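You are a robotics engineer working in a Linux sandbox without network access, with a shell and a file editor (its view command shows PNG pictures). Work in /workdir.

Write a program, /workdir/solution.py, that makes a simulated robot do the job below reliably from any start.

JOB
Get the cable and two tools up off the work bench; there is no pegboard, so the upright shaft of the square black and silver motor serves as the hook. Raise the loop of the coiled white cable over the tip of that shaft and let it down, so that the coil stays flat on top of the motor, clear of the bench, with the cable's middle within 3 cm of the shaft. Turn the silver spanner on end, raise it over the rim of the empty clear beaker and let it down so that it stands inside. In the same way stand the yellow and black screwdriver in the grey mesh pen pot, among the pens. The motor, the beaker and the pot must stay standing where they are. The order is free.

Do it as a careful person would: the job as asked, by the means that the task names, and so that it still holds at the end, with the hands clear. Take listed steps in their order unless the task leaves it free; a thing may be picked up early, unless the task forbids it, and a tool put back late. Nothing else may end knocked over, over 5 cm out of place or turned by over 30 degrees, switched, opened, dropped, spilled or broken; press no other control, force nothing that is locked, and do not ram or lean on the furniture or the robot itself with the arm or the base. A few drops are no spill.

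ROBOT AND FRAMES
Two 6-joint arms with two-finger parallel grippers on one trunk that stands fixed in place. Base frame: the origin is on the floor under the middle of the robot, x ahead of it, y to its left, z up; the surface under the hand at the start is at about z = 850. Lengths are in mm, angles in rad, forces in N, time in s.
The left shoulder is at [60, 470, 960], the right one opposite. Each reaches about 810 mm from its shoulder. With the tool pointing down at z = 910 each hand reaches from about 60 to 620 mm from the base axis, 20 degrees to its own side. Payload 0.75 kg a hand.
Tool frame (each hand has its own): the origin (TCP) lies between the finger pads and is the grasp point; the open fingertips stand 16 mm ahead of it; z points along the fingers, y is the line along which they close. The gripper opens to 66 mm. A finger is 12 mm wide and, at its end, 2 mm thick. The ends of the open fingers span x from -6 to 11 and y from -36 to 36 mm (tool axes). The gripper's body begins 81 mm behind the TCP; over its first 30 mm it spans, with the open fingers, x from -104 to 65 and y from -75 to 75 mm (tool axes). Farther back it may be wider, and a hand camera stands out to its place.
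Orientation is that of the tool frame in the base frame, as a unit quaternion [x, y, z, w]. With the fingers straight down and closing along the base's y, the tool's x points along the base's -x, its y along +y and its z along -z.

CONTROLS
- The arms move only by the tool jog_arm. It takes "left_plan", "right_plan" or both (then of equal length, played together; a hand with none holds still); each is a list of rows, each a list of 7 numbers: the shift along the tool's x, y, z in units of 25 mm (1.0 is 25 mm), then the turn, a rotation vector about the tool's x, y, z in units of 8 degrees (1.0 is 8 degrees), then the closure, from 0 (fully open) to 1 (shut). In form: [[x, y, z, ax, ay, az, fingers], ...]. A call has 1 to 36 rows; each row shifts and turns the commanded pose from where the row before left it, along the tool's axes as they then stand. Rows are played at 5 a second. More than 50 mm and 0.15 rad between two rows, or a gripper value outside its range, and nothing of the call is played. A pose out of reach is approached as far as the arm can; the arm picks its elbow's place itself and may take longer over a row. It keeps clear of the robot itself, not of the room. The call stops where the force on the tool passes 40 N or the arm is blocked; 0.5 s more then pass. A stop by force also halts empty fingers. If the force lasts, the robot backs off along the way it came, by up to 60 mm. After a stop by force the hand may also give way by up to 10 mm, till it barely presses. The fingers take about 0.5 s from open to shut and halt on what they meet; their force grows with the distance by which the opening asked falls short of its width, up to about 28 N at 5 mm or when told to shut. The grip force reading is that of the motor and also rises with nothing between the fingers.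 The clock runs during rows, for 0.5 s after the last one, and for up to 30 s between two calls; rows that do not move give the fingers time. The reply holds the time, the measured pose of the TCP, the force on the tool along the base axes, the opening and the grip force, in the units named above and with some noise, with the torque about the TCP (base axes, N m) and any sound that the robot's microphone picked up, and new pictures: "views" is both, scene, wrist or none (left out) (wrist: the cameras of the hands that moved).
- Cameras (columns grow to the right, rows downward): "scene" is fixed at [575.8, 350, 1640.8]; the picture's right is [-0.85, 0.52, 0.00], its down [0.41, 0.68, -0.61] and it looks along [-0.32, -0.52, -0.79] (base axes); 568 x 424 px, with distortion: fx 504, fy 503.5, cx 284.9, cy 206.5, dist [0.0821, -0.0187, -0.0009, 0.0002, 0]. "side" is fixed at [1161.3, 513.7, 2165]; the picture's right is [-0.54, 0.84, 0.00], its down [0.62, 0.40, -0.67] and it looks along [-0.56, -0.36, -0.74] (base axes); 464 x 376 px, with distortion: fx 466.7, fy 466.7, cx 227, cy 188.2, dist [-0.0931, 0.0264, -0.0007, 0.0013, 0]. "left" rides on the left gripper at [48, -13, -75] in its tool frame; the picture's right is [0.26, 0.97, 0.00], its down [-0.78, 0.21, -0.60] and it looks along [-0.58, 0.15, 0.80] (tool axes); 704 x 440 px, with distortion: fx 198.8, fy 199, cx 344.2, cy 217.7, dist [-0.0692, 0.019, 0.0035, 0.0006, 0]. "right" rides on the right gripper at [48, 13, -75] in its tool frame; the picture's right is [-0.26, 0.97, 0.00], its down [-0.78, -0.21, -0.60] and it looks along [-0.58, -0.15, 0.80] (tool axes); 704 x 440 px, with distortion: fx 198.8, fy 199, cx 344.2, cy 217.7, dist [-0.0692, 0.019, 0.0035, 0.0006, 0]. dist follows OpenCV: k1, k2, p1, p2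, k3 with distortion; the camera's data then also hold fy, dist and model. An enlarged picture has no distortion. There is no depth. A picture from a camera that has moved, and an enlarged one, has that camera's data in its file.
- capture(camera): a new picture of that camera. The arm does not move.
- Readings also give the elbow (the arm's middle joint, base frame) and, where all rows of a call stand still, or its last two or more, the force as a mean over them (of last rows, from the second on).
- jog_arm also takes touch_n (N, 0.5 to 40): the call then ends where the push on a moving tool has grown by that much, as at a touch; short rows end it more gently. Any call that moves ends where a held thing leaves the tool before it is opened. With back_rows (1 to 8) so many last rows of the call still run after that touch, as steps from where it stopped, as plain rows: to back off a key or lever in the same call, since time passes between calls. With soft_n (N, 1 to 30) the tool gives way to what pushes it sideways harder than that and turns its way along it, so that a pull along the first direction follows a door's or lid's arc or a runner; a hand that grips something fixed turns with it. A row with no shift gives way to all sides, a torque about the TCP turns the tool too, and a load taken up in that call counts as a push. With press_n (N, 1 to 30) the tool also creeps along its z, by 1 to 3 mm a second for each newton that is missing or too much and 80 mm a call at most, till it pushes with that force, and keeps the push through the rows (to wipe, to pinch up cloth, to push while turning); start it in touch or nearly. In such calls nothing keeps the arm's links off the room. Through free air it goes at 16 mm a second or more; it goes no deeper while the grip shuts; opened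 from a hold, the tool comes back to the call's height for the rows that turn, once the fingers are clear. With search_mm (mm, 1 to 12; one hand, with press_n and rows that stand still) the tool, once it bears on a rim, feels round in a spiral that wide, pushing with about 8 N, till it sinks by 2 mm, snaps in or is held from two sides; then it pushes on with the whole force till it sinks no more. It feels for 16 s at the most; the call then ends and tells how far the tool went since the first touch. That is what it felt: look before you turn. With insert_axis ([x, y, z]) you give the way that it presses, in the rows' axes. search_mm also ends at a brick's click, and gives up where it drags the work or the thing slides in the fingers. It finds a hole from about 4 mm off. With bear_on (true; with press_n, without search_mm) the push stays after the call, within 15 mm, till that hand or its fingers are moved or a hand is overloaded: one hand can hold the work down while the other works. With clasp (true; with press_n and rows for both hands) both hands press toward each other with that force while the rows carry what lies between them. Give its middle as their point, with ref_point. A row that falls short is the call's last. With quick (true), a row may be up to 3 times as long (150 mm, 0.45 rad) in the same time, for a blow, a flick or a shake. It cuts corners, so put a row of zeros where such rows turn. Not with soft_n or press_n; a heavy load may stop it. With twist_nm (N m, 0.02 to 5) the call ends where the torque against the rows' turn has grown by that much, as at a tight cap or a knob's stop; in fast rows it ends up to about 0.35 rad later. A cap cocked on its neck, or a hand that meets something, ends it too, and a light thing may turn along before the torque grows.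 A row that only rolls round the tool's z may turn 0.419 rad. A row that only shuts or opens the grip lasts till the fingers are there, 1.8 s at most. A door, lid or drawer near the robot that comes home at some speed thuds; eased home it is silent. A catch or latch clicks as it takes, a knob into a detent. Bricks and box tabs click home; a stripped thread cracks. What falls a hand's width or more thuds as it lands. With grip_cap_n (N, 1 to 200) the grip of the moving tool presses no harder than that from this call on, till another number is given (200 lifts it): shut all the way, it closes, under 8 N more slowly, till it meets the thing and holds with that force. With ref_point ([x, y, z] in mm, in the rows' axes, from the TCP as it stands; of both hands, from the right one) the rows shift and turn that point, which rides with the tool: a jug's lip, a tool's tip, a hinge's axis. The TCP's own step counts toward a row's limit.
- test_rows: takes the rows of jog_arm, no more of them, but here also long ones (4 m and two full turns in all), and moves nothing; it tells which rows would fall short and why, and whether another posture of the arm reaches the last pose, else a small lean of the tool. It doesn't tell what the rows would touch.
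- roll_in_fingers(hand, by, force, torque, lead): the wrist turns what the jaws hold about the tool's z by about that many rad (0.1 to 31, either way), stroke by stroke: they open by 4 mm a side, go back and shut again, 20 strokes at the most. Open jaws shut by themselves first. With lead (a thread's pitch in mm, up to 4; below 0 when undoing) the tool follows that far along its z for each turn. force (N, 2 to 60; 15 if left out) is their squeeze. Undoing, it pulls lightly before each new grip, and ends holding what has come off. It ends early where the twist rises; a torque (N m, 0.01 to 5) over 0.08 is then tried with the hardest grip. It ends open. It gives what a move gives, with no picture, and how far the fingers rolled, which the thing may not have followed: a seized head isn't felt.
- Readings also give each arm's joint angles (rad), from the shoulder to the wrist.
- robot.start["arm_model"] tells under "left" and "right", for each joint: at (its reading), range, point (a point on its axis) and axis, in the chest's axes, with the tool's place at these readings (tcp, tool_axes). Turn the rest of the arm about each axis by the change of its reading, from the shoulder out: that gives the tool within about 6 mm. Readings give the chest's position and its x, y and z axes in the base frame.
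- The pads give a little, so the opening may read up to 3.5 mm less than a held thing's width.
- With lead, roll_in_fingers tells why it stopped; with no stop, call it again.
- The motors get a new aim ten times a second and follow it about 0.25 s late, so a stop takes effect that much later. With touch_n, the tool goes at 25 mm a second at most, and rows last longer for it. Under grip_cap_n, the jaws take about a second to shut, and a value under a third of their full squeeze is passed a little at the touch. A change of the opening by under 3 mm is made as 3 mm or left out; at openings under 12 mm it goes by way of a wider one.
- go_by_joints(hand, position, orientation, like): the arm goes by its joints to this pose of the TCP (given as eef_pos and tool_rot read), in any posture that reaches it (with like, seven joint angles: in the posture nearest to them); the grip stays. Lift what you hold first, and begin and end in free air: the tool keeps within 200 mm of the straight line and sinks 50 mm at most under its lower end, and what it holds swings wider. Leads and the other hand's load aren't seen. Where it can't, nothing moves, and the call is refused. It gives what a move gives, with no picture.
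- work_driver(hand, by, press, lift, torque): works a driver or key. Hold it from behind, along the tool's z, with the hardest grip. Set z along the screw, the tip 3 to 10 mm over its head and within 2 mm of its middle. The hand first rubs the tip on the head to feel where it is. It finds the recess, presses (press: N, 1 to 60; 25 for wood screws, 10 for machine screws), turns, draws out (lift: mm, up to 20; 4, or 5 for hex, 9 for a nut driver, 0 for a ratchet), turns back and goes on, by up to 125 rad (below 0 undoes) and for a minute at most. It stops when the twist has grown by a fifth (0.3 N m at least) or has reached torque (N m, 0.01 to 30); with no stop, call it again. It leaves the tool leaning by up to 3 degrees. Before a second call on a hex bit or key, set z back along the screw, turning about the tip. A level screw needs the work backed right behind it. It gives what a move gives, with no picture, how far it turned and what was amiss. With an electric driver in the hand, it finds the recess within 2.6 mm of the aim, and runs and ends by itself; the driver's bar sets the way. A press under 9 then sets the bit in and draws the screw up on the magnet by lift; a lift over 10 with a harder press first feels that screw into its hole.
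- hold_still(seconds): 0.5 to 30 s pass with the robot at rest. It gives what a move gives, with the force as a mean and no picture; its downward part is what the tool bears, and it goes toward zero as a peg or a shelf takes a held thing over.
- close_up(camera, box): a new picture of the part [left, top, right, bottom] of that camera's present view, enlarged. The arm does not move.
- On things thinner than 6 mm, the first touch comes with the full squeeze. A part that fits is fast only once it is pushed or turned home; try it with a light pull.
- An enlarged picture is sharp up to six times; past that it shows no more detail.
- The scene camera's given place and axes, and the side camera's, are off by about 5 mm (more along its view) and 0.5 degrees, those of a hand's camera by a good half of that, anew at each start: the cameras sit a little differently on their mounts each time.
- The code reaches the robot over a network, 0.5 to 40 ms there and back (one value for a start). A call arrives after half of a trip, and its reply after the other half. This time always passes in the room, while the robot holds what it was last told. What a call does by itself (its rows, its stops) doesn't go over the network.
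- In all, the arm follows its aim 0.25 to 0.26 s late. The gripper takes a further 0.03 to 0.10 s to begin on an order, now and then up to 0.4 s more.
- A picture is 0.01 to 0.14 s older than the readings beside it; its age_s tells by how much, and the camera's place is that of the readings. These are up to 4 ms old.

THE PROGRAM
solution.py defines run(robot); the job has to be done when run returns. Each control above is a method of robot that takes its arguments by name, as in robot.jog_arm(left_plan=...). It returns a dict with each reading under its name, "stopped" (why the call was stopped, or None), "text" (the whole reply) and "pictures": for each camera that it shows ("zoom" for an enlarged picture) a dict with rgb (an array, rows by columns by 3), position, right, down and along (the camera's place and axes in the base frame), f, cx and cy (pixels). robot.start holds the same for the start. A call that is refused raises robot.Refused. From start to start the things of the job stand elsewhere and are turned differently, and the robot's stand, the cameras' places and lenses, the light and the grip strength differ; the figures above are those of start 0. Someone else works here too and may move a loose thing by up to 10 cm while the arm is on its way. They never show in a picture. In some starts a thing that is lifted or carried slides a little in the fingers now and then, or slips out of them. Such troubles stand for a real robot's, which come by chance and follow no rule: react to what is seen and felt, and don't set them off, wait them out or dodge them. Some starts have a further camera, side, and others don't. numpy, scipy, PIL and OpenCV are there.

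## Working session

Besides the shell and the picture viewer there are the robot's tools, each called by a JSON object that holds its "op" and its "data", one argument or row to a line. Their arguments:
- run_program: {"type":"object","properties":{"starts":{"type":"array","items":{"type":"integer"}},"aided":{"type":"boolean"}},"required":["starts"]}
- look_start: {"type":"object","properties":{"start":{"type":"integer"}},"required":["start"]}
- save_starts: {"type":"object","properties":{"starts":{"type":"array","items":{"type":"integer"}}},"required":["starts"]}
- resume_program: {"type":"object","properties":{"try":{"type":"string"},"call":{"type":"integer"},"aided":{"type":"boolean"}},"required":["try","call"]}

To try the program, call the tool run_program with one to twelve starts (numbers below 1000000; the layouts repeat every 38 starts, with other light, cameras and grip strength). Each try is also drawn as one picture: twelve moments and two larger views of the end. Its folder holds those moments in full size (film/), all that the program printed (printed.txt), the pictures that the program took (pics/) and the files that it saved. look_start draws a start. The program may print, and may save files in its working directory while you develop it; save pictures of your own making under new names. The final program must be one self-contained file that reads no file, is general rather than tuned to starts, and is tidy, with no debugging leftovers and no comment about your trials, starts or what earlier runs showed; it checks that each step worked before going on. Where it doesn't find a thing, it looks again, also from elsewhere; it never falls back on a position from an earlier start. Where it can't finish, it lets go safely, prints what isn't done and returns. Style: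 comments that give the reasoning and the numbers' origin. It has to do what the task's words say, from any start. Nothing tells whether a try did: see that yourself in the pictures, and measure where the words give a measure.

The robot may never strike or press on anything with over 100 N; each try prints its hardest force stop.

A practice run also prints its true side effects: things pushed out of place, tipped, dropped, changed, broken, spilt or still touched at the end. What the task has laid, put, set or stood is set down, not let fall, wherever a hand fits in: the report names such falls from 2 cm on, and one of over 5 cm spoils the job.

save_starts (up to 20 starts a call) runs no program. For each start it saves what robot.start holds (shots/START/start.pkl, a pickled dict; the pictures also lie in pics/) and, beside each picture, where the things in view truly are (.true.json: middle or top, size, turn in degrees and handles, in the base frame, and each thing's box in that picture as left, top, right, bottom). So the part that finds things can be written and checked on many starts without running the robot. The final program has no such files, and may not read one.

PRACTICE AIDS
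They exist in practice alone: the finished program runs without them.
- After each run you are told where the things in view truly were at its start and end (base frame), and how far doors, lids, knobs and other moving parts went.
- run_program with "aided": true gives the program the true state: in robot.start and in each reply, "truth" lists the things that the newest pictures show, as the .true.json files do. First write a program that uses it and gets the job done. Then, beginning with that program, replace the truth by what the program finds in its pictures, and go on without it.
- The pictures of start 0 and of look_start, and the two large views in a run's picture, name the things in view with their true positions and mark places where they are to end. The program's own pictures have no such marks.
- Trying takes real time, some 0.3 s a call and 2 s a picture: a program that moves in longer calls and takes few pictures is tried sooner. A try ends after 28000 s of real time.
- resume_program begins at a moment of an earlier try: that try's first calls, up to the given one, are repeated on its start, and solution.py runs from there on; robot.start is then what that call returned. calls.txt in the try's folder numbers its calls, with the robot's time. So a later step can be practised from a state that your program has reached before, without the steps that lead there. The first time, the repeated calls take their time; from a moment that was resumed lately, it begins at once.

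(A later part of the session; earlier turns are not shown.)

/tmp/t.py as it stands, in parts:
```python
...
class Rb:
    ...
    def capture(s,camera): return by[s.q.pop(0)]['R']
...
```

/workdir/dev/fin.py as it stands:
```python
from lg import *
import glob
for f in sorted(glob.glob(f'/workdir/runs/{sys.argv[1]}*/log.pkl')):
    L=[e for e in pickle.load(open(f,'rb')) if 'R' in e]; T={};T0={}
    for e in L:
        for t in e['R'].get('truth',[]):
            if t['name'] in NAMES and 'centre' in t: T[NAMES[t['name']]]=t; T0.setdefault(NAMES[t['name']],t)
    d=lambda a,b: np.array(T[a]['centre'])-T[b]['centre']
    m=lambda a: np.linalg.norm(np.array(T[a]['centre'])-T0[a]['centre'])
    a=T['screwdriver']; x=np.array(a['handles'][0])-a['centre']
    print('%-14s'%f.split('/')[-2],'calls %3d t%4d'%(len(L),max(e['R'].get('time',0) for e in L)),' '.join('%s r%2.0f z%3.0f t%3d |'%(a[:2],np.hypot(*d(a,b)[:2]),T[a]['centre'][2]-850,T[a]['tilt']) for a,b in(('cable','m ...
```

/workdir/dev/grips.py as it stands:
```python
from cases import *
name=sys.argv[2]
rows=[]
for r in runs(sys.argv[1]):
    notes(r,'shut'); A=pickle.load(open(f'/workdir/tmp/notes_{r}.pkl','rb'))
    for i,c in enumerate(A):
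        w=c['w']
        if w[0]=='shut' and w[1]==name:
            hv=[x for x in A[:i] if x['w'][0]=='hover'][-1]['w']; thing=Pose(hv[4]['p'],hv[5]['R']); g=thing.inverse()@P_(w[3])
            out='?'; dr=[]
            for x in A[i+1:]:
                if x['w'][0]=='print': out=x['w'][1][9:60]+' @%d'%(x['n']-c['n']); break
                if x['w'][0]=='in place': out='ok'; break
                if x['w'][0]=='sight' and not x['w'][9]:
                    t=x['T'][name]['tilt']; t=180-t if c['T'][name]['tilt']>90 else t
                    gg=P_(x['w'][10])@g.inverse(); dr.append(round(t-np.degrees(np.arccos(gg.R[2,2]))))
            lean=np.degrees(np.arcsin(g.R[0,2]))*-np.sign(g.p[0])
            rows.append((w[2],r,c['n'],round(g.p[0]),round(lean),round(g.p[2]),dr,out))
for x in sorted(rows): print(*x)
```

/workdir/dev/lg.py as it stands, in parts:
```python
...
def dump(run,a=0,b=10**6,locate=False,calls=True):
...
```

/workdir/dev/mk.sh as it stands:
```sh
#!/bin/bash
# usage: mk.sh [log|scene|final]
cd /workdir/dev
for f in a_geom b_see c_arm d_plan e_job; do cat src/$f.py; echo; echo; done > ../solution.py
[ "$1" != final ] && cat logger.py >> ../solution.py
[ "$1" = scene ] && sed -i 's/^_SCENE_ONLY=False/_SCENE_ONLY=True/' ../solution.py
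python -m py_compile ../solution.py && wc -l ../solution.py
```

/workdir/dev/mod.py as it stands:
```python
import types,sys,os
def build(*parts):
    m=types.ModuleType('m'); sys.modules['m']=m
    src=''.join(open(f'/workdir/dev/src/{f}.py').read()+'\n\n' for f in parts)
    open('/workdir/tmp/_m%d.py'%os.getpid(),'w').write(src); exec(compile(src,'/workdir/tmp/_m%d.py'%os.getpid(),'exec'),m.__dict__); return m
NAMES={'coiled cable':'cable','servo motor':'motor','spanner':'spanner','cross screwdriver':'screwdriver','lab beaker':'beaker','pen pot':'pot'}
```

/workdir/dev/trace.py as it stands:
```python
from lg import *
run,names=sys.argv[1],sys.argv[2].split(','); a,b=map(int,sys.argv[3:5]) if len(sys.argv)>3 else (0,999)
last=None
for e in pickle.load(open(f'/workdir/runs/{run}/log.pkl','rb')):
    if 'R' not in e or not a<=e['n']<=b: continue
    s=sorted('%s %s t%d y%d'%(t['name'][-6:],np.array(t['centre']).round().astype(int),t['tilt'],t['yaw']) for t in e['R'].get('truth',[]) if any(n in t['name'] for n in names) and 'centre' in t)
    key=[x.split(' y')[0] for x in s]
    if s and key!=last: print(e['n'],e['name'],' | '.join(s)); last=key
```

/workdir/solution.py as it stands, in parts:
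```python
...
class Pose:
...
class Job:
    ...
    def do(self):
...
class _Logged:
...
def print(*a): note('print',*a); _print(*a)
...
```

```bash
cd /workdir/dev; python fin.py 021; python lg.py 021_start13 0 200 q | cut -c1-220 | head -60; echo; python lg.py 021_start22 0 200 q | cut -c1-220 | head -60
```

```text
021_start11    calls 144 t 251 ca r 8 z 77 t  0 | sp r19 z 79 t 58 | sc r22 z 90 t114 | lean 26 foot -10.0 moved 0 1 0
021_start13    calls 192 t 328 ca r 9 z 77 t  0 | sp r20 z 79 t 58 | sc r17 z 95 t 60 | lean 33 foot -2.0 moved 71 1 1
021_start22    calls 171 t 326 ca r10 z 77 t  0 | sp r19 z 78 t 57 | sc r18 z 92 t101 | lean 29 foot -7.0 moved 0 1 0
021_start26    calls 190 t 317 ca r 4 z 77 t  0 | sp r19 z 80 t 58 | sc r19 z 91 t102 | lean 29 foot -9.0 moved 1 1 0
021_start3     calls 138 t 270 ca r13 z 77 t  0 | sp r18 z 79 t 58 | sc r18 z 95 t 66 | lean 32 foot -4.0 moved 1 1 0
021_start30    calls 132 t 233 ca r11 z 77 t  0 | sp r18 z 79 t 57 | sc r19 z 94 t 72 | lean 31 foot -5.0 moved 0 1 0
021_start33    calls 154 t 242 ca r15 z 77 t  0 | sp r18 z 79 t 59 | sc r21 z 94 t 86 | lean 31 foot -4.0 moved 0 1 0
021_start34    calls 149 t 262 ca r13 z 77 t  0 | sp r19 z 78 t 57 | sc r16 z 94 t 55 | lean 35 foot 1.0 moved 0 1 0
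021_start6     calls 159 t 294 ca r13 z 77 t  0 | sp r20 z 79 t 58 | sc r20 z 91 t111 | lean 28 foot -10.0 moved 2 0 0
021_start7     calls 132 t 232 ca r10 z 77 t  0 | sp r21 z 79 t 59 | sc r21 z 90 t116 | lean 27 foot -9.0 moved 0 1 3
     # lookout cable True <377 -61 856 az-88 el0> [[1.05 <393 -63 856 az-98 el0>] [0.90 <398 -63 856 az-103 el0>] [0.87 <388 -63 856 az-90 el0>]] P <306 -37 1026 az161 el-24>  TRUE [383 -86 857] -90
     # hover cable 0.89 1.00 <377 -61 856 az-98 el0> <369 -57 856 az-98 el0> P <389 -32 912 az151 el-23> 0.89  TRUE [383 -86 857] -90
     # down cable 3.34 <388 -33 867 az151 el-24> <389 -37 871 az152 el-26>  TRUE [383 -86 857] -90
     # hover cable 0.48 0.67 <377 -61 856 az-98 el0> <374 -64 856 az-96 el0> P <389 -37 867 az152 el-26> 0.47  TRUE [383 -86 857] -90
     # shut cable 10.10 <394 -35 867 az152 el-26>  TRUE [385 -82 858] -93
     # sight cable 0.73 0.78 1 <495 21 976 az-90 el0> <489 29 976 az-85 el2> <562 31 850 az50 el0> [P] False <502 50 987 az160 el-24>  TRUE [494   2 976] -86
     # print Setback: the hand cannot bring it there. 
     # lookout cable True <385 -64 856 az-95 el0> [[0.96 <407 -72 856 az-105 el0>] [0.91 <404 -72 856 az-101 el0>] [0.76 <414 -72 856 az-114 el0>]] P <268 -8 1023 az154 el-38>  TRUE [388 -88 857] -97
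     # hover cable 0.79 0.89 <385 -64 856 az-105 el0> <374 -54 856 az-105 el0> P <375 -34 920 az-175 el-37> 0.79  TRUE [388 -88 857] -97
     # down cable 7.28 <375 -34 867 az-175 el-38> <376 -39 874 az-174 el-39>  TRUE [389 -85 857] -96
     # hover cable 0.53 0.78 <385 -64 856 az-105 el0> <379 -66 856 az-103 el0> P <376 -39 867 az-174 el-39> 0.54  TRUE [389 -85 857] -96
     # shut cable 11.30 <382 -38 866 az-173 el-39>  TRUE [389 -86 857] -97
     # sight cable 0.77 0.78 1 <569 42 976 az-119 el0> <561 49 976 az-108 el5> <563 31 850 az48 el0> [P] False <567 72 987 az170 el-38>  TRUE [558  25 973] -110
     # sight cable 1.07 1.28 2 <567 41 971 az-120 el0> <569 42 973 az-121 el0> <563 31 850 az48 el0> [P P] False <565 71 984 az154 el-38>  TRUE [562  21 966] -122
     # lowered cable 5.76 <565 71 937 az155 el-40> <565 69 943 az157 el-43>  TRUE [560  17 930] -120
     # sight cable 0.72 0.83 1 <568 37 928 az-120 el1> <566 41 928 az-116 el6> <563 31 850 az48 el0> [P] True <565 69 937 az157 el-43>  TRUE [560  17 930] -120
     # in place cable scene 0.82 <565 45 926 az-117 el0> [563.2  31.1 850. ] P  TRUE [560  18 927] -120
     # in place cable side 0.79 <565 39 926 az-118 el0> [563.2  31.1 850. ] P  TRUE [560  18 927] -120
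     # lookout spanner True <257 -217 854 az-79 el0> [[0.67 <275 -232 854 az-76 el0>] [0.48 <280 -239 854 az104 el0>] [0.39 <283 -257 854 az103 el0>]] P <256 -216 1024 az99 el0>  TRUE [ 263 -219  854] 101
     # hover spanner 0.54 0.59 <257 -217 854 az-76 el0> <251 -213 854 az-75 el0> P <269 -267 914 az103 el0> 0.54  TRUE [ 263 -219  854] 101
     # down spanner -0.80 <270 -266 866 az104 el0> <271 -265 865 az104 el0>  TRUE [ 263 -219  854] 101
     # hover spanner 0.53 0.59 <257 -217 854 az-75 el0> <257 -217 854 az-74 el0> P <271 -265 866 az104 el0> 0.53  TRUE [ 263 -219  854] 101
     # shut spanner 12.10 <269 -265 866 az105 el0>  TRUE [ 266 -218  854] 102
     # hand spanner 0.55 [ 2 -2 -4] 2 [P P] False <465 -225 1126 az161 el-76>  TRUE [ 469 -228 1064] 139
     # sight spanner 1.34 1.37 2 <467 -226 1069 az-18 el76> <465 -223 1061 az-42 el81> <450 -222 850 az0 el0> [P P] False <467 -227 1122 az161 el-76>  TRUE [ 469 -228 1064] 139
     # hand spanner 0.59 [-2 -2 -4] 2 [P P] False <472 -226 1123 az176 el-68>  TRUE [ 465 -227 1066] 171
     # sight spanner 1.21 1.15 2 <458 -227 1059 az-9 el75> <460 -224 1063 az-14 el77> <450 -222 850 az0 el0> [P P] False <470 -228 1119 az176 el-68>  TRUE [ 465 -227 1066] 171
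     # lowered spanner -1.72 <474 -229 995 az175 el-67> <479 -227 993 az174 el-67>  TRUE [ 476 -229  939] 168
     # sight spanner 0.53 0.75 1 <468 -222 939 az-18 el76> <475 -214 939 az-35 el75> <450 -222 850 az0 el0> [P] True <479 -227 995 az174 el-67>  TRUE [ 477 -229  939] 168
     # in place cable scene 0.82 <564 46 926 az-116 el0> [563.2  31.1 850. ] P  TRUE [560  18 927] -120
     # in place cable side 0.79 <565 39 926 az-118 el0> [563.2  31.1 850. ] P  TRUE [560  18 927] -120
     # in place spanner scene 0.81 True <475 -228 937 az171 el-75> [ 450.5 -222.   850. ] P  TRUE [ 470 -237  929] 152
     # in place spanner side 0.80 True <470 -248 933 az-170 el-64> [ 450.5 -222.   850. ] P  TRUE [ 470 -237  929] 152
     # lookout screwdriver True <328 321 865 az4 el0> [[0.99 <337 315 865 az1 el0>] [0.80 <345 315 865 az2 el0>] [0.48 <323 311 865 az-167 el0>]] P <302 292 1026 az2 el9>  TRUE [338 313 865] 7
     # hover screwdriver 0.70 0.59 <328 321 865 az1 el0> <328 313 865 az0 el0> P <255 316 929 az0 el10> 0.70  TRUE [338 313 865] 7
     # down screwdriver -0.00 <255 318 872 az0 el9> <258 318 872 az-1 el9>  TRUE [338 313 865] 7
     # hover screwdriver 0.50 0.43 <328 321 865 az0 el0> <328 319 865 az1 el0> P <258 318 872 az-1 el9> 0.50  TRUE [338 313 865] 7
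     # shut screwdriver 32.80 <257 320 871 az-1 el10>  TRUE [338 313 866] 6
     # hand screwdriver 0.39 [2 8 4] 2 [P P] False <452 280 1177 az-177 el-61>  TRUE [ 427  266 1113] -149
     # sight screwdriver 0.79 0.88 2 <435 270 1112 az-146 el-69> <431 257 1129 az-141 el-66> <409 224 850 az3 el0> [P P] False <454 288 1181 az-177 el-61>  TRUE [ 427  266 1113] -149
     # hand screwdriver 0.50 [ 0 -4 -4] 2 [P P] False <360 216 1179 az61 el-58>  TRUE [ 380  228 1108] 46
     # sight screwdriver 1.43 1.82 2 <369 213 1111 az34 el-68> <376 233 1109 az39 el-69> <409 224 850 az3 el0> [P P] False <360 212 1175 az61 el-58>  TRUE [ 380  228 1108] 46
     # hand screwdriver 0.51 [0 0 0] 2 [P P] False <351 198 1171 az59 el-58>  TRUE [ 371  213 1104] 43
     # sight screwdriver 1.53 1.82 2 <368 218 1105 az36 el-69> <367 216 1105 az36 el-68> <409 224 850 az3 el0> [P P] False <351 198 1171 az59 el-58>  TRUE [ 371  213 1104] 43
     # lowered screwdriver 2.35 <378 216 1018 az59 el-59> <377 215 1020 az56 el-59>  TRUE [400 233 950] 41
     # sight screwdriver 0.59 1.76 2 <395 230 950 az30 el-68> <396 235 960 az31 el-67> <409 224 850 az3 el0> [P P] True <377 215 1018 az56 el-59>  TRUE [400 233 950] 41
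     # in place cable scene 0.82 <565 45 926 az-116 el0> [563.2  31.1 850. ] P  TRUE [560  18 927] -120
     # in place cable side 0.79 <565 39 926 az-118 el0> [563.2  31.1 850. ] P  TRUE [560  18 927] -120
     # in place screwdriver scene 0.96 True <386 225 944 az43 el-59> [409.  223.9 850. ] P  TRUE [398 216 945] 47
     # in place screwdriver side 0.97 True <388 213 949 az41 el-70> [409.  223.9 850. ] P  TRUE [398 216 945] 47
     # in place spanner scene 0.76 True <466 -216 937 az-177 el-76> [ 450.5 -222.   850. ] P  TRUE [ 470 -237  929] 152
     # in place spanner side 0.79 True <471 -248 933 az-168 el-65> [ 450.5 -222.   850. ] P  TRUE [ 470 -237  929] 152
     # print The cable is in its place at the motor. 
     # print The spanner is in its place at the beaker. 
     # print The screwdriver is in its place at the pot. 

     # lookout cable True <346 -50 856 az-88 el0> [[0.97 <352 -41 856 az-92 el0>] [0.87 <349 -41 856 az-87 el0>] [0.75 <359 -43 856 az-98 el0>]] P <413 -163 1023 az-59 el-38>  TRUE [348 -60 857] -90
     # hover cable 0.64 0.78 <346 -50 856 az-92 el0> <341 -46 856 az-89 el0> P <374 -43 914 az-62 el-38> 0.64  TRUE [348 -60 857] -90
     # down cable -0.12 <376 -41 867 az-59 el-38> <377 -38 867 az-59 el-38>  TRUE [348 -60 857] -90
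     # hover cable 0.52 0.72 <346 -50 856 az-89 el0> <348 -50 856 az-88 el0> P <377 -38 867 az-59 el-38> 0.52  TRUE [348 -60 857] -90
     # shut cable 10.90 <374 -36 867 az-58 el-38>  TRUE [353 -57 857] -88
     # sight cable 0.40 0.83 1 <542 9 976 az-179 el0> <542 4 976 az162 el-8> <534 12 850 az82 el0> [P] False <551 -20 987 az-149 el-38>  TRUE [522   8 961] 171
     # print Setback: the hand cannot bring it there. 
     # lookout cable True <350 -43 856 az-96 el0> [[0.94 <357 -32 856 az-98 el0>] [0.88 <358 -36 856 az-99 el0>] [0.80 <353 -32 856 az-93 el0>]] P <442 -134 1022 az-45 el-38>  TRUE [349 -54 857] -97
     # hover cable 0.72 0.83 <350 -43 856 az-98 el0> <344 -41 856 az-95 el0> P <376 -29 918 az-48 el-38> 0.72  TRUE [349 -54 857] -97
     # down cable -0.02 <377 -27 867 az-45 el-38> <377 -24 867 az-45 el-38>  TRUE [349 -54 857] -97
     # hover cable 0.56 0.78 <350 -43 856 az-95 el0> <351 -44 856 az-100 el0> P <377 -24 867 az-45 el-38> 0.57  TRUE [349 -54 857] -97
     # shut cable 12.50 <376 -24 866 az-45 el-38>  TRUE [353 -51 857] -96
     # sight cable 0.68 1.00 2 <540 7 973 az149 el0> <537 -5 973 az148 el-1> <534 13 850 az82 el0> [P P] False <544 -24 984 az-160 el-38>  TRUE [520  13 969] 148
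     # lowered cable 4.79 <544 -24 936 az-159 el-36> <546 -22 941 az-159 el-37>  TRUE [525  27 929] 150
     # sight cable 0.82 1.22 2 <543 8 926 az149 el0> <541 8 926 az148 el2> <534 13 850 az82 el0> [P P] True <546 -22 936 az-159 el-37>  TRUE [525  27 929] 150
     # in place cable scene 0.72 <538 10 926 az149 el0> [533.9  12.6 850. ] P  TRUE [525  27 927] 150
     # in place cable side 0.69 <541 3 926 az146 el0> [533.9  12.6 850. ] P  TRUE [525  27 927] 150
     # lookout spanner True <277 -274 854 az-150 el0> [[0.68 <284 -267 854 az-153 el0>] [0.50 <264 -278 854 az25 el0>] [0.46 <297 -261 854 az-154 el0>]] P <278 -274 1027 az-151 el0>  TRUE [ 281 -264  854] 30
     # hover spanner 0.57 1.00 <277 -274 854 az-153 el0> <277 -274 854 az-152 el0> P <243 -290 924 az-153 el-1> 0.57  TRUE [ 281 -264  854] 30
     # down spanner -0.60 <243 -292 866 az-152 el0> <243 -292 865 az-152 el0>  TRUE [ 281 -264  854] 30
     # hover spanner 0.46 1.00 <277 -274 854 az-152 el0> <274 -278 854 az-155 el0> P <243 -292 866 az-152 el0> 0.45  TRUE [ 281 -264  854] 30
     # shut spanner 12.00 <248 -290 866 az-153 el0>  TRUE [ 282 -266  854] 31
     # hand spanner 0.63 [  6 -12  -4] 2 [P P] False <484 -182 1117 az-34 el75>  TRUE [ 486 -189 1075] 160
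     # sight spanner 1.21 1.19 2 <492 -194 1072 az-34 el75> <485 -194 1075 az-2 el78> <474 -174 850 az0 el0> [P P] False <490 -194 1113 az-34 el75>  TRUE [ 486 -189 1075] 160
     # lowered spanner -2.07 <491 -185 977 az-49 el70> <494 -182 975 az-51 el70>  TRUE [ 490 -172  938] 138
     # sight spanner 0.48 0.71 1 <489 -178 939 az-32 el76> <493 -177 944 az-25 el75> <474 -174 850 az0 el0> [P] True <494 -182 977 az-51 el70>  TRUE [ 490 -172  938] 138
     # in place cable scene 0.72 <538 10 926 az149 el0> [533.9  12.6 850. ] P  TRUE [525  27 927] 150
     # in place cable side 0.68 <541 3 926 az146 el0> [533.9  12.6 850. ] P  TRUE [525  27 927] 150
     # in place spanner scene 0.73 True <498 -176 932 az149 el-64> [ 474.2 -174.5  850. ] P  TRUE [ 486 -183  928] 132
     # in place spanner side 0.72 True <483 -161 924 az-130 el-56> [ 474.2 -174.5  850. ] P  TRUE [ 486 -183  928] 132
     # lookout screwdriver True <360 326 865 az-88 el0> [[0.98 <361 347 865 az-90 el0>] [0.78 <361 341 865 az-90 el0>] [0.50 <365 361 865 az81 el0>]] P <360 326 1025 az-89 el0>  TRUE [358 333 865] -88
     # hover screwdriver 0.52 0.43 <360 326 865 az-90 el0> <353 322 865 az-91 el0> P <360 397 916 az-89 el0> 0.52  TRUE [358 333 865] -88
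     # down screwdriver 0.10 <363 397 866 az-91 el0> <363 396 866 az-91 el0>  TRUE [358 333 865] -88
     # hover screwdriver 0.41 0.38 <360 326 865 az-91 el0> <360 325 865 az-92 el0> P <363 396 866 az-91 el0> 0.41  TRUE [358 333 865] -88
     # shut screwdriver 30.20 <361 398 866 az-92 el0>  TRUE [357 333 865] -87
     # hand screwdriver 0.52 [12  0  0] 2 [P P] False <346 130 1176 az-94 el-70>  TRUE [ 345  107 1097] -93
     # sight screwdriver 1.45 1.76 2 <360 106 1109 az-80 el-70> <349 99 1097 az-82 el-68> <350 63 850 az19 el0> [P P] False <358 130 1176 az-94 el-70>  TRUE [ 345  107 1097] -93
     # lowered screwdriver -1.05 <365 103 1030 az-95 el-73> <366 103 1029 az-93 el-71>  TRUE [353  83 950] -89
     # sight screwdriver 1.05 1.88 2 <358 73 951 az-81 el-68> <355 76 956 az-92 el-69> <350 63 850 az19 el0> [P P] True <366 103 1030 az-93 el-71>  TRUE [353  83 950] -89
     # in place cable scene 0.72 <538 10 926 az149 el0> [533.9  12.6 850. ] P  TRUE [525  27 927] 150
     # in place cable side 0.68 <541 3 926 az146 el0> [533.9  12.6 850. ] P  TRUE [525  27 927] 150
     # in place screwdriver scene 0.95 True <350 90 950 az-90 el-70> [350.4  63.4 850. ] P  TRUE [348  90 942] -83
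     # in place screwdriver side 0.97 True <346 82 942 az-80 el-60> [350.4  63.4 850. ] P  TRUE [348  90 942] -83
     # in place spanner scene 0.72 True <498 -175 932 az147 el-64> [ 474.2 -174.5  850. ] P  TRUE [ 486 -183  928] 132
     # in place spanner side 0.72 True <483 -161 924 az-130 el-56> [ 474.2 -174.5  850. ] P  TRUE [ 486 -183  928] 132
     # print The cable is in its place at the motor. 
     # print The spanner is in its place at the beaker. 
     # print The screwdriver is in its place at the pot. 
```

```bash
cd /workdir; sed -n '80,90p' runs/009_start34/calls.txt | cut -c1-160; echo; sed -n '12,20p' runs/010_start2/calls.txt | cut -c1-160; cd dev; python trace.py 009_start34 spanner 78 92 | cut -c1-200; cat only.sh
```

```text
80 144.1 s jog_arm
81 147.8 s jog_arm
82 151.6 s jog_arm
83 154.1 s jog_arm
84 155.2 s jog_arm
85 161.6 s jog_arm
86 161.6 s close_up
87 161.8 s capture
88 162.0 s capture
89 170.2 s close_up
90 170.3 s close_up

12 35.4 s capture
13 37.9 s capture
14 39.9 s jog_arm
15 40.9 s jog_arm
16 42.6 s jog_arm
17 43.5 s jog_arm
18 43.5 s capture
19 44.8 s jog_arm
20 45.5 s jog_arm
78 jog_arm panner [ 409 -462 1065] t94 y-174
79 jog_arm panner [ 407 -463 1042] t94 y-174
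80 jog_arm panner [ 406 -463 1016] t94 y-174
81 jog_arm panner [ 406 -463  990] t94 y-174
82 jog_arm panner [ 406 -465  969] t96 y-179
83 jog_arm panner [ 406 -466  958] t96 y180
84 jog_arm panner [ 367 -534  862] t90 y-131
#!/bin/bash
# usage: only.sh '("screwdriver",)' [log|scene]
cd /workdir/dev; ./mk.sh ${2:-log}; sed -i "s/^ORDER = .*/ORDER = $1/" ../solution.py; grep -n '^ORDER' ../solution.py
```

```bash
cd /workdir/dev; ./only.sh '("spanner",)' log; cat >> ../solution.py <<'EOF'
def run(robot):
    try:
        r=_Logged(robot)
        r.start['pictures']={c:robot.capture(camera=c)['pictures'][c] for c in('scene','side')}
        j=Job(r); j.tried['spanner'].append(('left',Pose(np.zeros(3),np.eye(3)))); j.do()
    except Exception: print(_tb.format_exc())
    finally: _pickle.dump(_LOG,open('log.pkl','wb'))
EOF
python trace.py 010_start2 spanner 10 20 | cut -c1-200; sed -n '84,100p' ../runs/009_start34/calls.txt
```

```text
1354 ../solution.py
903:ORDER = ("spanner",)
10 capture panner [ 439 -275  854] t1 y49
11 jog_arm panner [ 435 -272  854] t1 y51
13 jog_arm panner [ 435 -270  854] t1 y52
14 jog_arm panner [ 429 -274  873] t2 y51
15 jog_arm panner [ 447 -248  862] t90 y52
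84 155.2 s jog_arm
85 161.6 s jog_arm
86 161.6 s close_up
87 161.8 s capture
88 162.0 s capture
89 170.2 s close_up
90 170.3 s close_up
91 172.8 s close_up
92 172.9 s close_up
93 175.2 s close_up
94 175.3 s close_up
95 180.6 s jog_arm
96 181.4 s jog_arm
97 181.4 s capture
98 181.6 s capture
99 189.4 s capture
100 193.5 s jog_arm
```

{"op": "resume_program", "data": {
  "try": "009_start34",
  "call": 87,
  "aided": true
}}

```text
start 34: the program ran to its end; ended at 271 s after 44 calls; force stops 0; side effects: none; picture: runs/022_start34/film.png
truly, at the start (base frame, mm): coiled cable middle [271.0, -85.0, 857.0], turned -90.0 degrees; servo motor middle [384.0, -88.0, 897.0], turned -176.0 degrees; spanner middle [344.0, -265.0, 854.0], turned -114.0 degrees; beaker top [386.0, -448.0, 854.0], turned 115.0 degrees; cross screwdriver middle [275.0, 178.0, 865.0], turned -78.0 degrees; pen pot top [483.0, -65.0, 854.0], turned 104.0 degrees; ballpoint pen middle [456.0, -57.0, 924.0], turned 103.0 degrees; ballpoint pen middle [503.0, -46.0, 924.0], turned 104.0 degrees; wooden ball middle [482.0, 49.0, 879.0], turned -90.0 degrees; ballpoint pen middle [490.0, -93.0, 924.0], turned 104.0 degrees; pen pot middle [483.0, -65.0, 899.0], turned 104.0 degrees; blue ball middle [482.0, 125.0, 882.0], turned -90.0 degrees; red ball middle [482.0, 201.0, 884.0], turned -90.0 degrees; ball tray middle [520.0, 125.0, 863.0], turned -90.0 degrees; steel ball middle [558.0, 125.0, 874.0], turned -90.0 degrees; turntable switch middle [522.0, -280.0, 905.0], turned to -25.0 degrees (shut -25.0, open 25.0)
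truly, at the end (base frame, mm): coiled cable middle [377.0, -97.0, 927.0], turned -105.0 degrees; servo motor middle [384.0, -88.0, 897.0], turned -176.0 degrees; spanner middle [382.0, -463.0, 930.0], turned -70.0 degrees; beaker top [376.0, -447.0, 854.0], turned 110.0 degrees; cross screwdriver middle [275.0, 178.0, 865.0], turned -78.0 degrees; pen pot top [483.0, -65.0, 854.0], turned 104.0 degrees; lab beaker middle [377.0, -449.0, 897.0], turned 110.0 degrees; jar lid middle [290.0, 580.0, 949.0], turned -90.0 degrees; bead jar middle [290.0, 580.0, 901.0], turned -90.0 degrees; red ball middle [482.0, 201.0, 884.0], turned -90.0 degrees; hex key middle [291.0, -552.0, 853.0], turned -92.0 degrees; turntable switch middle [522.0, -280.0, 905.0], turned to -25.0 degrees (shut -25.0, open 25.0); ballpoint pen middle [456.0, -57.0, 924.0], turned 103.0 degrees; ballpoint pen middle [490.0, -93.0, 924.0], turned 104.0 degrees; bench scale tare button middle [514.0, 345.0, 869.0], slid to -0.0 (shut 0.0, open 2.0); blue ball middle [482.0, 125.0, 882.0], turned -90.0 degrees
truly, parts that move: turntable switch turns from -25 (shut) to 25 (open) degrees: -25 at the start, -25 to -25 on the way, -25 at the end; speed dial turns from -50 (shut) to 50 (open) degrees: -50 at the start, -50 to -50 on the way, -50 at the end; bench scale tare button slides from 0 (shut) to 2 (open) mm: -0 at the start, -0 to -0 on the way, -0 at the end; grey bench drawer slides from 0 (shut) to 330 (open) mm: 0 at the start, 0 to 0 on the way, 0 at the end; roll timer switch turns from -25 (shut) to 25 (open) degrees: -25 at the start, -25 to -25 on the way, -25 at the end; reset button slides from 0 (shut) to 4 (open) mm: -0 at the start, -0 to -0 on the way, -0 at the end; touch meter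 switch turns from -25 (shut) to 25 (open) degrees: 25 at the start, 25 to 25 on the way, 25 at the end; turntable platter turns from 0 (shut) to 360 (open) degrees: 0 at the start, 0 to 0 on the way, 0 at the end
Not done: the cable is not at the motor.
The spanner is in its place at the beaker.
Not done: the screwdriver is not at the pot.
```

```bash
cd /workdir/dev; python lg.py 022_start34 0 200 q | cut -c1-220 | head -40; python lg.py 021_start26 0 200 q | cut -c1-200 | grep -v 'in place' | sed -n '1,60p'
```

```text
     # lookout spanner True <365 -542 854 az48 el0> [[0.84 <359 -542 854 az-130 el0>] [0.79 <373 -525 854 az-130 el0>] [0.78 <349 -554 854 az-130 el0>]] P <345 -566 1024 az48 el10>  TRUE [ 367 -534  862] -131
     # hover spanner 0.65 0.68 <365 -542 854 az-130 el0> <366 -536 854 az-129 el0> P <332 -579 913 az49 el0> 0.64  TRUE [ 367 -534  862] -131
     # down spanner 0.30 <333 -581 866 az50 el0> <335 -581 866 az50 el0>  TRUE [ 367 -534  862] -131
     # hover spanner 0.51 0.68 <365 -542 854 az-129 el0> <362 -544 854 az-129 el0> P <335 -581 866 az50 el0> 0.53  TRUE [ 367 -534  862] -131
     # shut spanner 3.40 <339 -579 866 az50 el0>  TRUE [ 370 -537  862] -132
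     # hand spanner 0.57 [  4 -18  -8] 2 [P P] False <384 -469 1123 az104 el-76>  TRUE [ 376 -467 1059] -74
     # sight spanner 0.69 0.98 2 <386 -479 1064 az-75 el76> <380 -467 1060 az-83 el73> <378 -448 850 az0 el0> [P P] False <388 -487 1115 az104 el-76>  TRUE [ 376 -467 1059] -74
     # lowered spanner -1.76 <392 -478 995 az115 el-77> <396 -475 993 az113 el-77>  TRUE [ 379 -457  939] -65
     # sight spanner 0.51 0.63 1 <386 -457 939 az-77 el75> <383 -457 939 az-88 el74> <378 -448 850 az0 el0> [P] True <396 -475 995 az113 el-77>  TRUE [ 379 -457  939] -65
     # in place spanner scene 0.88 True <391 -459 936 az140 el-68> [ 378.4 -448.1  850. ] P  TRUE [ 382 -463  930] -70
     # in place spanner side 0.87 True <388 -476 937 az-179 el-74> [ 378.4 -448.1  850. ] P  TRUE [ 382 -463  930] -70
     # print Not done: the cable is not at the motor. 
     # print The spanner is in its place at the beaker. 
     # print Not done: the screwdriver is not at the pot. 
     # lookout cable True <292 -60 856 az-87 el0> [[0.85 <292 -78 856 az-90 el0>] [0.71 <287 -77 856 az-84 el0>] [0.65 <297 -79 856 az-95 el0>]] P <347 -147 1023 az-57 el-31>  TRUE [290 -78 857] -90
     # hover cable 0.76 0.89 <292 -60 856 az-90 el0> <288 -47 856 az-86 el0> P <321 -49 917 az-60 el-32> 0.76  TRUE [290 -78 857] -90
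     # down cable -3.48 <320 -48 867 az-56 el-31> <323 -44 864 az-55 el-32>  TRUE [290 -78 857] -90
     # hover cable 0.56 0.72 <292 -60 856 az-86 el0> <288 -52 856 az-94 el0> P <323 -44 867 az-55 el-32> 0.56  TRUE [290 -78 857] -90
     # shut cable 12.20 <327 -52 867 az-55 el-32>  TRUE [301 -79 857] -80
     # sight cable 0.53 0.78 1 <529 -37 974 az179 el0> <524 -45 974 az-172 el1> <519 -36 850 az-7 el0> [P] False <538 -66 986 az-149 el-32>  TRUE [504 -43 979] -171
     # lowered cable -2.68 <544 -61 939 az-140 el-31> <548 -60 936 az-141 el-32>  TRUE [513 -35 928] -165
     # sight cable 0.66 0.89 1 <532 -31 926 az-165 el0> <532 -26 926 az-162 el0> <519 -36 850 az-7 el0> [P] True <549 -57 939 az-141 el-32>  TRUE [513 -35 928] -165
     # lookout spanner True <319 -290 854 az92 el0> [[0.73 <320 -313 854 az92 el0>] [0.70 <320 -315 854 az92 el0>] [0.49 <329 -309 854 az99 el0>]] P <318 -291 1026 az92 el0>  TRUE [ 316 -291  854] -88
     # hover spanner 0.45 0.68 <319 -290 854 az92 el0> <313 -284 854 az93 el0> P <318 -322 914 az92 el0> 0.45  TRUE [ 316 -291  854] -88
     # down spanner -0.70 <321 -321 866 az93 el0> <321 -320 865 az94 el0>  TRUE [ 316 -291  854] -88
     # hover spanner 0.41 0.59 <319 -290 854 az93 el0> <318 -284 854 az93 el0> P <321 -320 866 az94 el0> 0.41  TRUE [ 316 -291  854] -88
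     # shut spanner 14.00 <319 -325 866 az94 el0>  TRUE [ 312 -291  854] -88
     # hand spanner 0.54 [  6  -8 -12] 2 [P P] False <425 -233 1106 az131 el-69>  TRUE [ 422 -237 1051] -42
     # sight spanner 1.23 1.58 2 <432 -241 1061 az131 el-69> <428 -237 1051 az142 el-74> <410 -217 850 az0 el0> [P P] False <431 -241 1094 az131 el-69>  TRUE [ 422 -237 1051] -42
     # lowered spanner -0.10 <421 -230 982 az125 el-71> <422 -230 982 az122 el-71>  TRUE [ 414 -229  939] -53
     # sight spanner 0.99 1.33 2 <422 -225 939 az131 el-76> <420 -223 950 az116 el-71> <410 -217 850 az0 el0> [P P] True <422 -230 982 az122 el-71>  TRUE [ 414 -229  939] -53
     # lookout screwdriver True <314 119 865 az-107 el0> [[0.97 <328 128 865 az-112 el0>] [0.91 <327 126 865 az-112 el0>] [0.46 <328 144 865 az74 el0>]] P <288 125 1026 az-106 el0>  TRUE [309 114 865]
     # hover screwdriver 0.52 0.43 <314 119 865 az-112 el0> <299 118 865 az-111 el0> P <340 185 920 az-112 el0> 0.52  TRUE [309 114 865] -108
     # down screwdriver -1.49 <339 186 871 az-111 el0> <338 184 870 az-110 el0>  TRUE [309 114 865] -108
     # hover screwdriver 0.40 0.38 <314 119 865 az-111 el0> <310 114 865 az-111 el0> P <338 184 871 az-110 el0> 0.41  TRUE [309 114 865] -108
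     # shut screwdriver 32.80 <342 190 871 az-111 el0>  TRUE [309 114 866] -109
     # print Setback: the left arm was stopped in row 10 (left hand): the held thing left the tool; the commanded pose is now the measured one. 
     # lookout screwdriver True <347 124 865 az-108 el0> [[0.98 <359 132 865 az-112 el0>] [0.86 <359 137 865 az-112 el0>] [0.83 <359 127 865 az-115 el0>]] P <298 139 1024 az-108 el0>  TRUE [343 118 85
     # hover screwdriver 0.51 0.43 <347 124 865 az-112 el0> <333 122 865 az-112 el0> P <374 192 925 az-112 el0> 0.50  TRUE [343 118 858] -108
     # down screwdriver -1.31 <371 191 875 az-112 el0> <372 189 874 az-112 el0>  TRUE [343 118 858] -108
     # hover screwdriver 0.42 0.38 <347 124 865 az-112 el0> <341 117 865 az-115 el0> P <372 189 875 az-112 el0> 0.42  TRUE [343 118 858] -108
     # shut screwdriver 31.90 <378 196 873 az-112 el0>  TRUE [342 118 858] -109
     # print Setback: the left arm was stopped in row 8 (left hand): the held thing left the tool; the commanded pose is now the measured one. 
     # lookout screwdriver True <346 130 865 az-105 el0> [[0.97 <358 139 865 az-111 el0>] [0.93 <356 136 865 az-110 el0>] [0.45 <348 116 865 az-110 el0>]] P <297 145 1024 az-107 el0>  TRUE [341 125 85
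     # hover screwdriver 0.51 0.43 <346 130 865 az-111 el0> <330 127 865 az-110 el0> P <370 196 926 az-112 el0> 0.51  TRUE [341 125 858] -106
     # down screwdriver -1.41 <368 197 875 az-110 el0> <369 198 874 az-110 el0>  TRUE [341 125 858] -106
     # hover screwdriver 0.42 0.38 <346 130 865 az-110 el0> <342 126 865 az-113 el0> P <369 198 875 az-110 el0> 0.42  TRUE [341 125 858] -106
     # shut screwdriver 31.70 <372 201 874 az-110 el0>  TRUE [342 124 858] -107
     # hand screwdriver 0.43 [12 12 -4] 2 [P P] False <387 152 1180 az-77 el-66>  TRUE [ 411  139 1087] -53
     # sight screwdriver 1.64 1.88 2 <417 144 1108 az-67 el-69> <411 137 1089 az-65 el-71> <438 104 850 az83 el0> [P P] False <399 164 1176 az-77 el-66>  TRUE [ 411  139 1087] -53
     # lowered screwdriver 0.83 <408 135 1036 az-79 el-65> <410 133 1037 az-78 el-64>  TRUE [425 106 948] -52
     # sight screwdriver 1.30 1.88 2 <422 103 950 az-67 el-69> <422 104 955 az-67 el-67> <438 104 850 az83 el0> [P P] True <410 133 1036 az-78 el-64>  TRUE [425 106 948] -52
     # print The cable is in its place at the motor. 
     # print The spanner is in its place at the beaker. 
     # print The screwdriver is in its place at the pot. 
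```

```bash
cd /workdir/dev; python lg.py 021_start26 100 150 | cut -c1-200 | grep -v -e 'in place' -e capture -e close_up | sed -n '1,60p'; python trace.py 021_start26 screwdriver 108 150 | cut -c1-120; python grips.py 019,020,021 screwdriver | cut -c1-160
```

```text
100 t179 l 1  d6 c0.06 [336.7 192.8 891.2] w 61.9 F [1.1 0.6 5.7] 
101 t183 l 16 P d0 c0.06 [336.6 193.2 871.8] w 61.9 F [ 2.2 -0.1  6.4] 
102 t185 l 6 P d0 c0.06 [336.7 192.5 869.9] w 62.3 F [ 1.5 -0.3  8.1] 
103 t187 l 6 P d0 c0.06 [336.6 192.5 870. ] w 61.9 F [-1.6  3.5  7. ] 
     # down screwdriver -1.49 <339 186 871 az-111 el0> <338 184 870 az-110 el0>  TRUE [309 114 865] -108
     # hover screwdriver 0.40 0.38 <314 119 865 az-111 el0> <310 114 865 az-111 el0> P <338 184 871 az-110 el0> 0.41  TRUE [309 114 865] -108
105 t189 l 6 P d0 c1.00 [336.4 192.7 869.3] w 32.8 F [ 1.3 -0.5  8. ] 
     # shut screwdriver 32.80 <342 190 871 az-111 el0>  TRUE [309 114 866] -109
106 t192 l 11  d130 c1.00 [334.4 195.5 975.3] w 0.0 F [-2.   2.8 -1.4] stopped in row 10 (left hand): the held thing left the tool; the comma
     # print Setback: the left arm was stopped in row 10 (left hand): the held thing left the tool; the commanded pose is now the measured one. 
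107 t193 l 3  d33 c1.00 [335.  195.8 996.4] w 0.0 F [ 1.  -1.5 -8.8] 
108 t199 l 22  d206 c1.00 [ 191.3  299.1 1141.5] w 0.0 F [ 6.2 -7.3  6.2] 
109 t199 l 1  d12 c1.00 [ 188.5  301.7 1132.8] w 0.0 F [ 2.5 -3.3  6.1] 
118 t209 l 23  d183 c0.06 [ 295.9  142.7 1025.2] w 61.9 F [-4.9 10.  -1.8] 
119 t210 l 1  d3 c0.06 [ 297.7  139.4 1024.1] w 61.9 F [-6.5 11.4 -3. ] 
     # lookout screwdriver True <347 124 865 az-108 el0> [[0.98 <359 132 865 az-112 el0>] [0.86 <359 137 865 az-112 el0>] [0.83 <359 127 865 az-115 el0>]] P <298 139 1024 az-108 el0>  TRUE [343 118 85
123 t213 l 5  d108 c0.06 [ 383.6  194.8 1001.2] w 61.9 F [ 0.6 -2.3  7. ] 
124 t214 l 1  d7 c0.06 [384.4 198.4 995.4] w 61.9 F [-0.2 -1.5  5.2] 
125 t216 l 6  d70 c0.06 [385.1 200.2 925.1] w 61.9 F [1.7 0.1 6.5] 
     # hover screwdriver 0.51 0.43 <347 124 865 az-112 el0> <333 122 865 az-112 el0> P <374 192 925 az-112 el0> 0.50  TRUE [343 118 858] -108
127 t217 l 3  d34 c0.06 [368.7 197.1 895.5] w 61.9 F [ 1.3 -0.7  7.1] 
128 t221 l 16 P d0 c0.06 [368.9 196.6 877.6] w 61.9 F [ 2.  -0.3  6.9] 
129 t222 l 6 P d0 c0.06 [369.2 196.3 874.1] w 62.1 F [ 1.7 -0.8 14.6] 
130 t224 l 6 P d0 c0.06 [369.1 196.3 874.1] w 61.9 F [ 1.7 -1.2 14.3] 
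     # down screwdriver -1.31 <371 191 875 az-112 el0> <372 189 874 az-112 el0>  TRUE [343 118 858] -108
     # hover screwdriver 0.42 0.38 <347 124 865 az-112 el0> <341 117 865 az-115 el0> P <372 189 875 az-112 el0> 0.42  TRUE [343 118 858] -108
132 t227 l 6 P d0 c1.00 [368.9 196.3 872. ] w 31.9 F [-1.7  0.8  8.7] 
     # shut screwdriver 31.90 <378 196 873 az-112 el0>  TRUE [342 118 858] -109
133 t230 l 11  d130 c1.00 [364.9 199.  956.4] w 0.0 F [-0.7  1.2  0.8] stopped in row 8 (left hand): the held thing left the tool; the comman
     # print Setback: the left arm was stopped in row 8 (left hand): the held thing left the tool; the commanded pose is now the measured one. 
134 t231 l 5  d52 c1.00 [365.4 199.  996.3] w 0.0 F [ 2.  -1.8 -8.4] 
135 t237 l 22  d224 c1.00 [ 191.1  299.1 1139. ] w 0.0 F [ 1.8 -2.7 -3.2] 
136 t237 l 1  d9 c1.00 [ 189.4  300.8 1135.5] w 0.0 F [ 2.7 -2.4  3.9] 
145 t247 l 23  d181 c0.06 [ 294.2  147.3 1024.8] w 61.7 F [-5.1  8.7 -2.1] 
146 t248 l 1  d4 c0.06 [ 296.6  145.1 1023.6] w 61.7 F [-6.  11.  -3.7] 
     # lookout screwdriver True <346 130 865 az-105 el0> [[0.97 <358 139 865 az-111 el0>] [0.93 <356 136 865 az-110 el0>] [0.45 <348 116 865 az-110 el0>]] P <297 145 1024 az-107 el0>  TRUE [341 125 85
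150 t252 l 5  d108 c0.06 [ 381.3  202.1 1001.1] w 61.7 F [-0.9 -1.4  5.8] 
108 jog_arm driver [343 118 858] t157 y-108
132 jog_arm driver [342 118 858] t156 y-109
133 jog_arm driver [341 125 858] t157 y-106
30.0 021_start11 116 -76 0 0 [-2] ok
30.2 021_start22 143 -72 0 1 [1] ok
30.4 019_start14 105 -74 0 1 [0, 0] ok
30.4 019_start8 123 -73 0 1 [0] ok
30.4 020_start22 141 -73 0 1 [0, -1, 0] ok
30.4 020_start32 94 -74 0 0 [0] ok
30.4 020_start34 97 -72 0 1 [1] ok
30.5 019_start2 156 -74 0 1 [1] ok
30.5 021_start6 132 -57 -1 1 [-1] ok
30.6 019_start24 107 -55 0 1 [-1] ok
30.6 021_start34 115 -72 0 1 [1, 1] ok
30.7 021_start3 106 -69 0 0 [2] ok
30.8 020_start5 132 -67 1 0 [3, 4, 4, 3] ok
30.9 019_start3 120 -56 0 0 [1] ok
31.2 019_start1 103 -69 0 5 [] the left arm was stopped in row 8 (left hand): the  @1
31.3 020_start10 108 -59 0 1 [2, 2] ok
31.5 019_start1 158 -68 -10 6 [2, 2] ok
31.6 021_start30 103 -77 10 1 [-3] ok
31.7 021_start26 159 -76 -1 9 [17] ok
31.9 019_start21 126 -75 -1 9 [1, 0] ok
31.9 019_start9 129 -72 0 0 [-3, -4] ok
31.9 020_start30 110 -74 11 1 [-1, -1, 0] ok
31.9 021_start26 132 -78 -1 8 [] the left arm was stopped in row 8 (left hand): the  @1
31.9 021_start33 126 -73 30 2 [4] ok
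32.2 020_start36 147 -73 -10 11 [4, 4, 4, -2, -1] ok
32.5 020_start18 93 -76 0 5 [-3] ok
32.5 021_start7 105 -65 0 5 [-2] ok
32.6 020_start12 88 -74 0 6 [1] ok
32.6 020_start26 122 -76 -1 5 [2, 2, 3] ok
32.8 021_start13 158 -71 10 6 [4, -2, -2] ok
32.8 021_start26 105 -76 0 6 [] the left arm was stopped in row 10 (left hand): the @1
33.0 019_start27 107 -71 0 9 [0] ok
```

```bash
cd /workdir/dev; cat grips.py; python grips.py 013,014,015,016,017,018 screwdriver | cut -c1-160 | awk '{print}' | sort -k6,6n | tail -70
```

```text
from cases import *
name=sys.argv[2]
rows=[]
for r in runs(sys.argv[1]):
    notes(r,'shut'); A=pickle.load(open(f'/workdir/tmp/notes_{r}.pkl','rb'))
    for i,c in enumerate(A):
        w=c['w']
        if w[0]=='shut' and w[1]==name:
            hv=[x for x in A[:i] if x['w'][0]=='hover'][-1]['w']; thing=Pose(hv[4]['p'],hv[5]['R']); g=thing.inverse()@P_(w[3])
            out='?'; dr=[]
            for x in A[i+1:]:
                if x['w'][0]=='print': out=x['w'][1][9:60]+' @%d'%(x['n']-c['n']); break
                if x['w'][0]=='in place': out='ok'; break
                if x['w'][0]=='sight' and not x['w'][9]:
                    t=x['T'][name]['tilt']; t=180-t if c['T'][name]['tilt']>90 else t
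                    gg=P_(x['w'][10])@g.inverse(); dr.append(round(t-np.degrees(np.arccos(gg.R[2,2]))))
            lean=np.degrees(np.arcsin(g.R[0,2]))*-np.sign(g.p[0])
            rows.append((w[2],r,c['n'],round(g.p[0]),round(lean),round(g.p[2]),dr,out))
for x in sorted(rows): print(*x)
27.4 013_start25 46 -67 1 0 [-7, -3] ok
30.2 017_start20 25 -72 0 0 [4] ok
30.4 013_start15 22 -75 0 0 [-1, -1] ok
30.4 017_start4 26 -74 -1 0 [-7] ok
29.9 016_start4 24 -76 -1 1 [3, 3] ok
30.0 013_start11 21 -76 0 1 [0] ok
30.0 014_start11 119 -79 0 1 [0] ok
30.1 015_start20 97 -72 0 1 [3, 3, 3] ok
30.2 013_start37 21 -74 0 1 [1] ok
30.2 013_start4 29 -74 -1 1 [-6, -4] ok
30.2 014_start37 116 -72 0 1 [0] ok
30.2 015_start17 93 -74 0 1 [0] ok
30.4 014_start15 97 -73 0 1 [-1] ok
30.4 014_start4 103 -75 -1 1 [23, 25] ok
30.4 016_start20 23 -66 0 1 [2] ok
30.5 013_start6 22 -59 0 1 [-2] ok
30.8 014_start6 144 -58 0 1 [0] ok
30.8 016_start23 17 -52 0 1 [2, 2] ok
30.8 017_start23 20 -52 0 1 [-6] ok
31.0 017_start33 22 -74 10 1 [3] ok
31.3 015_start16 106 -76 8 1 [4, 2, 3] ok
31.4 015_start23 106 -53 0 1 [1, 2] ok
31.6 015_start30 111 -74 10 1 [3] ok
31.6 017_start30 37 -70 21 1 [4] ok
27.0 016_start28 31 -73 10 2 [-13] ok
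31.6 015_start33 112 -70 20 2 [-1, -1, -2] ok
31.9 014_start7 120 -68 1 4 [-2] ok
32.7 014_start25 101 -67 0 4 [8, 9] ok
31.5 016_start35 38 -69 0 5 [10, 9] ok
31.6 016_start33 20 -68 1 5 [] the left arm was stopped in row 10 (left hand): the @2
31.7 015_start35 90 -71 -1 5 [-1, -1] ok
32.5 016_start29 22 -68 -1 5 [-4, -4] ok
32.6 013_start31 21 -73 0 5 [-1] ok
32.6 014_start31 113 -73 -1 5 [-1, -1] ok
30.1 016_start33 40 -72 10 6 [-3, -8] ok
32.0 014_start13 107 -69 0 6 [3] ok
32.4 017_start13 23 -68 0 6 [4, 3, 4] ok
32.9 017_start19 30 -64 2 6 [] the left arm was stopped in row 11 (left hand): the @1
33.1 016_start19 20 -71 0 6 [7] ok
33.2 015_start19 94 -78 10 6 [9] ok
33.8 017_start25 25 -64 0 6 [-3, -3] ok
33.2 015_start29 93 -65 10 7 [-2] ok
33.4 015_start28 93 -67 10 7 [-1] ok
33.6 016_start30 19 -76 11 7 [6, 6] ok
34.2 016_start25 20 -63 -9 7 [-3, -2] ok
33.1 018_start19 19 -73 0 8 [3] ok
31.4 014_start0 95 -59 -11 10 [] the left arm was stopped in row 10 (left hand): the @1
31.4 014_start0 119 -57 -20 11 [10, 11] ok
31.6 013_start0 22 -59 -11 11 [-2, -2] ok
```

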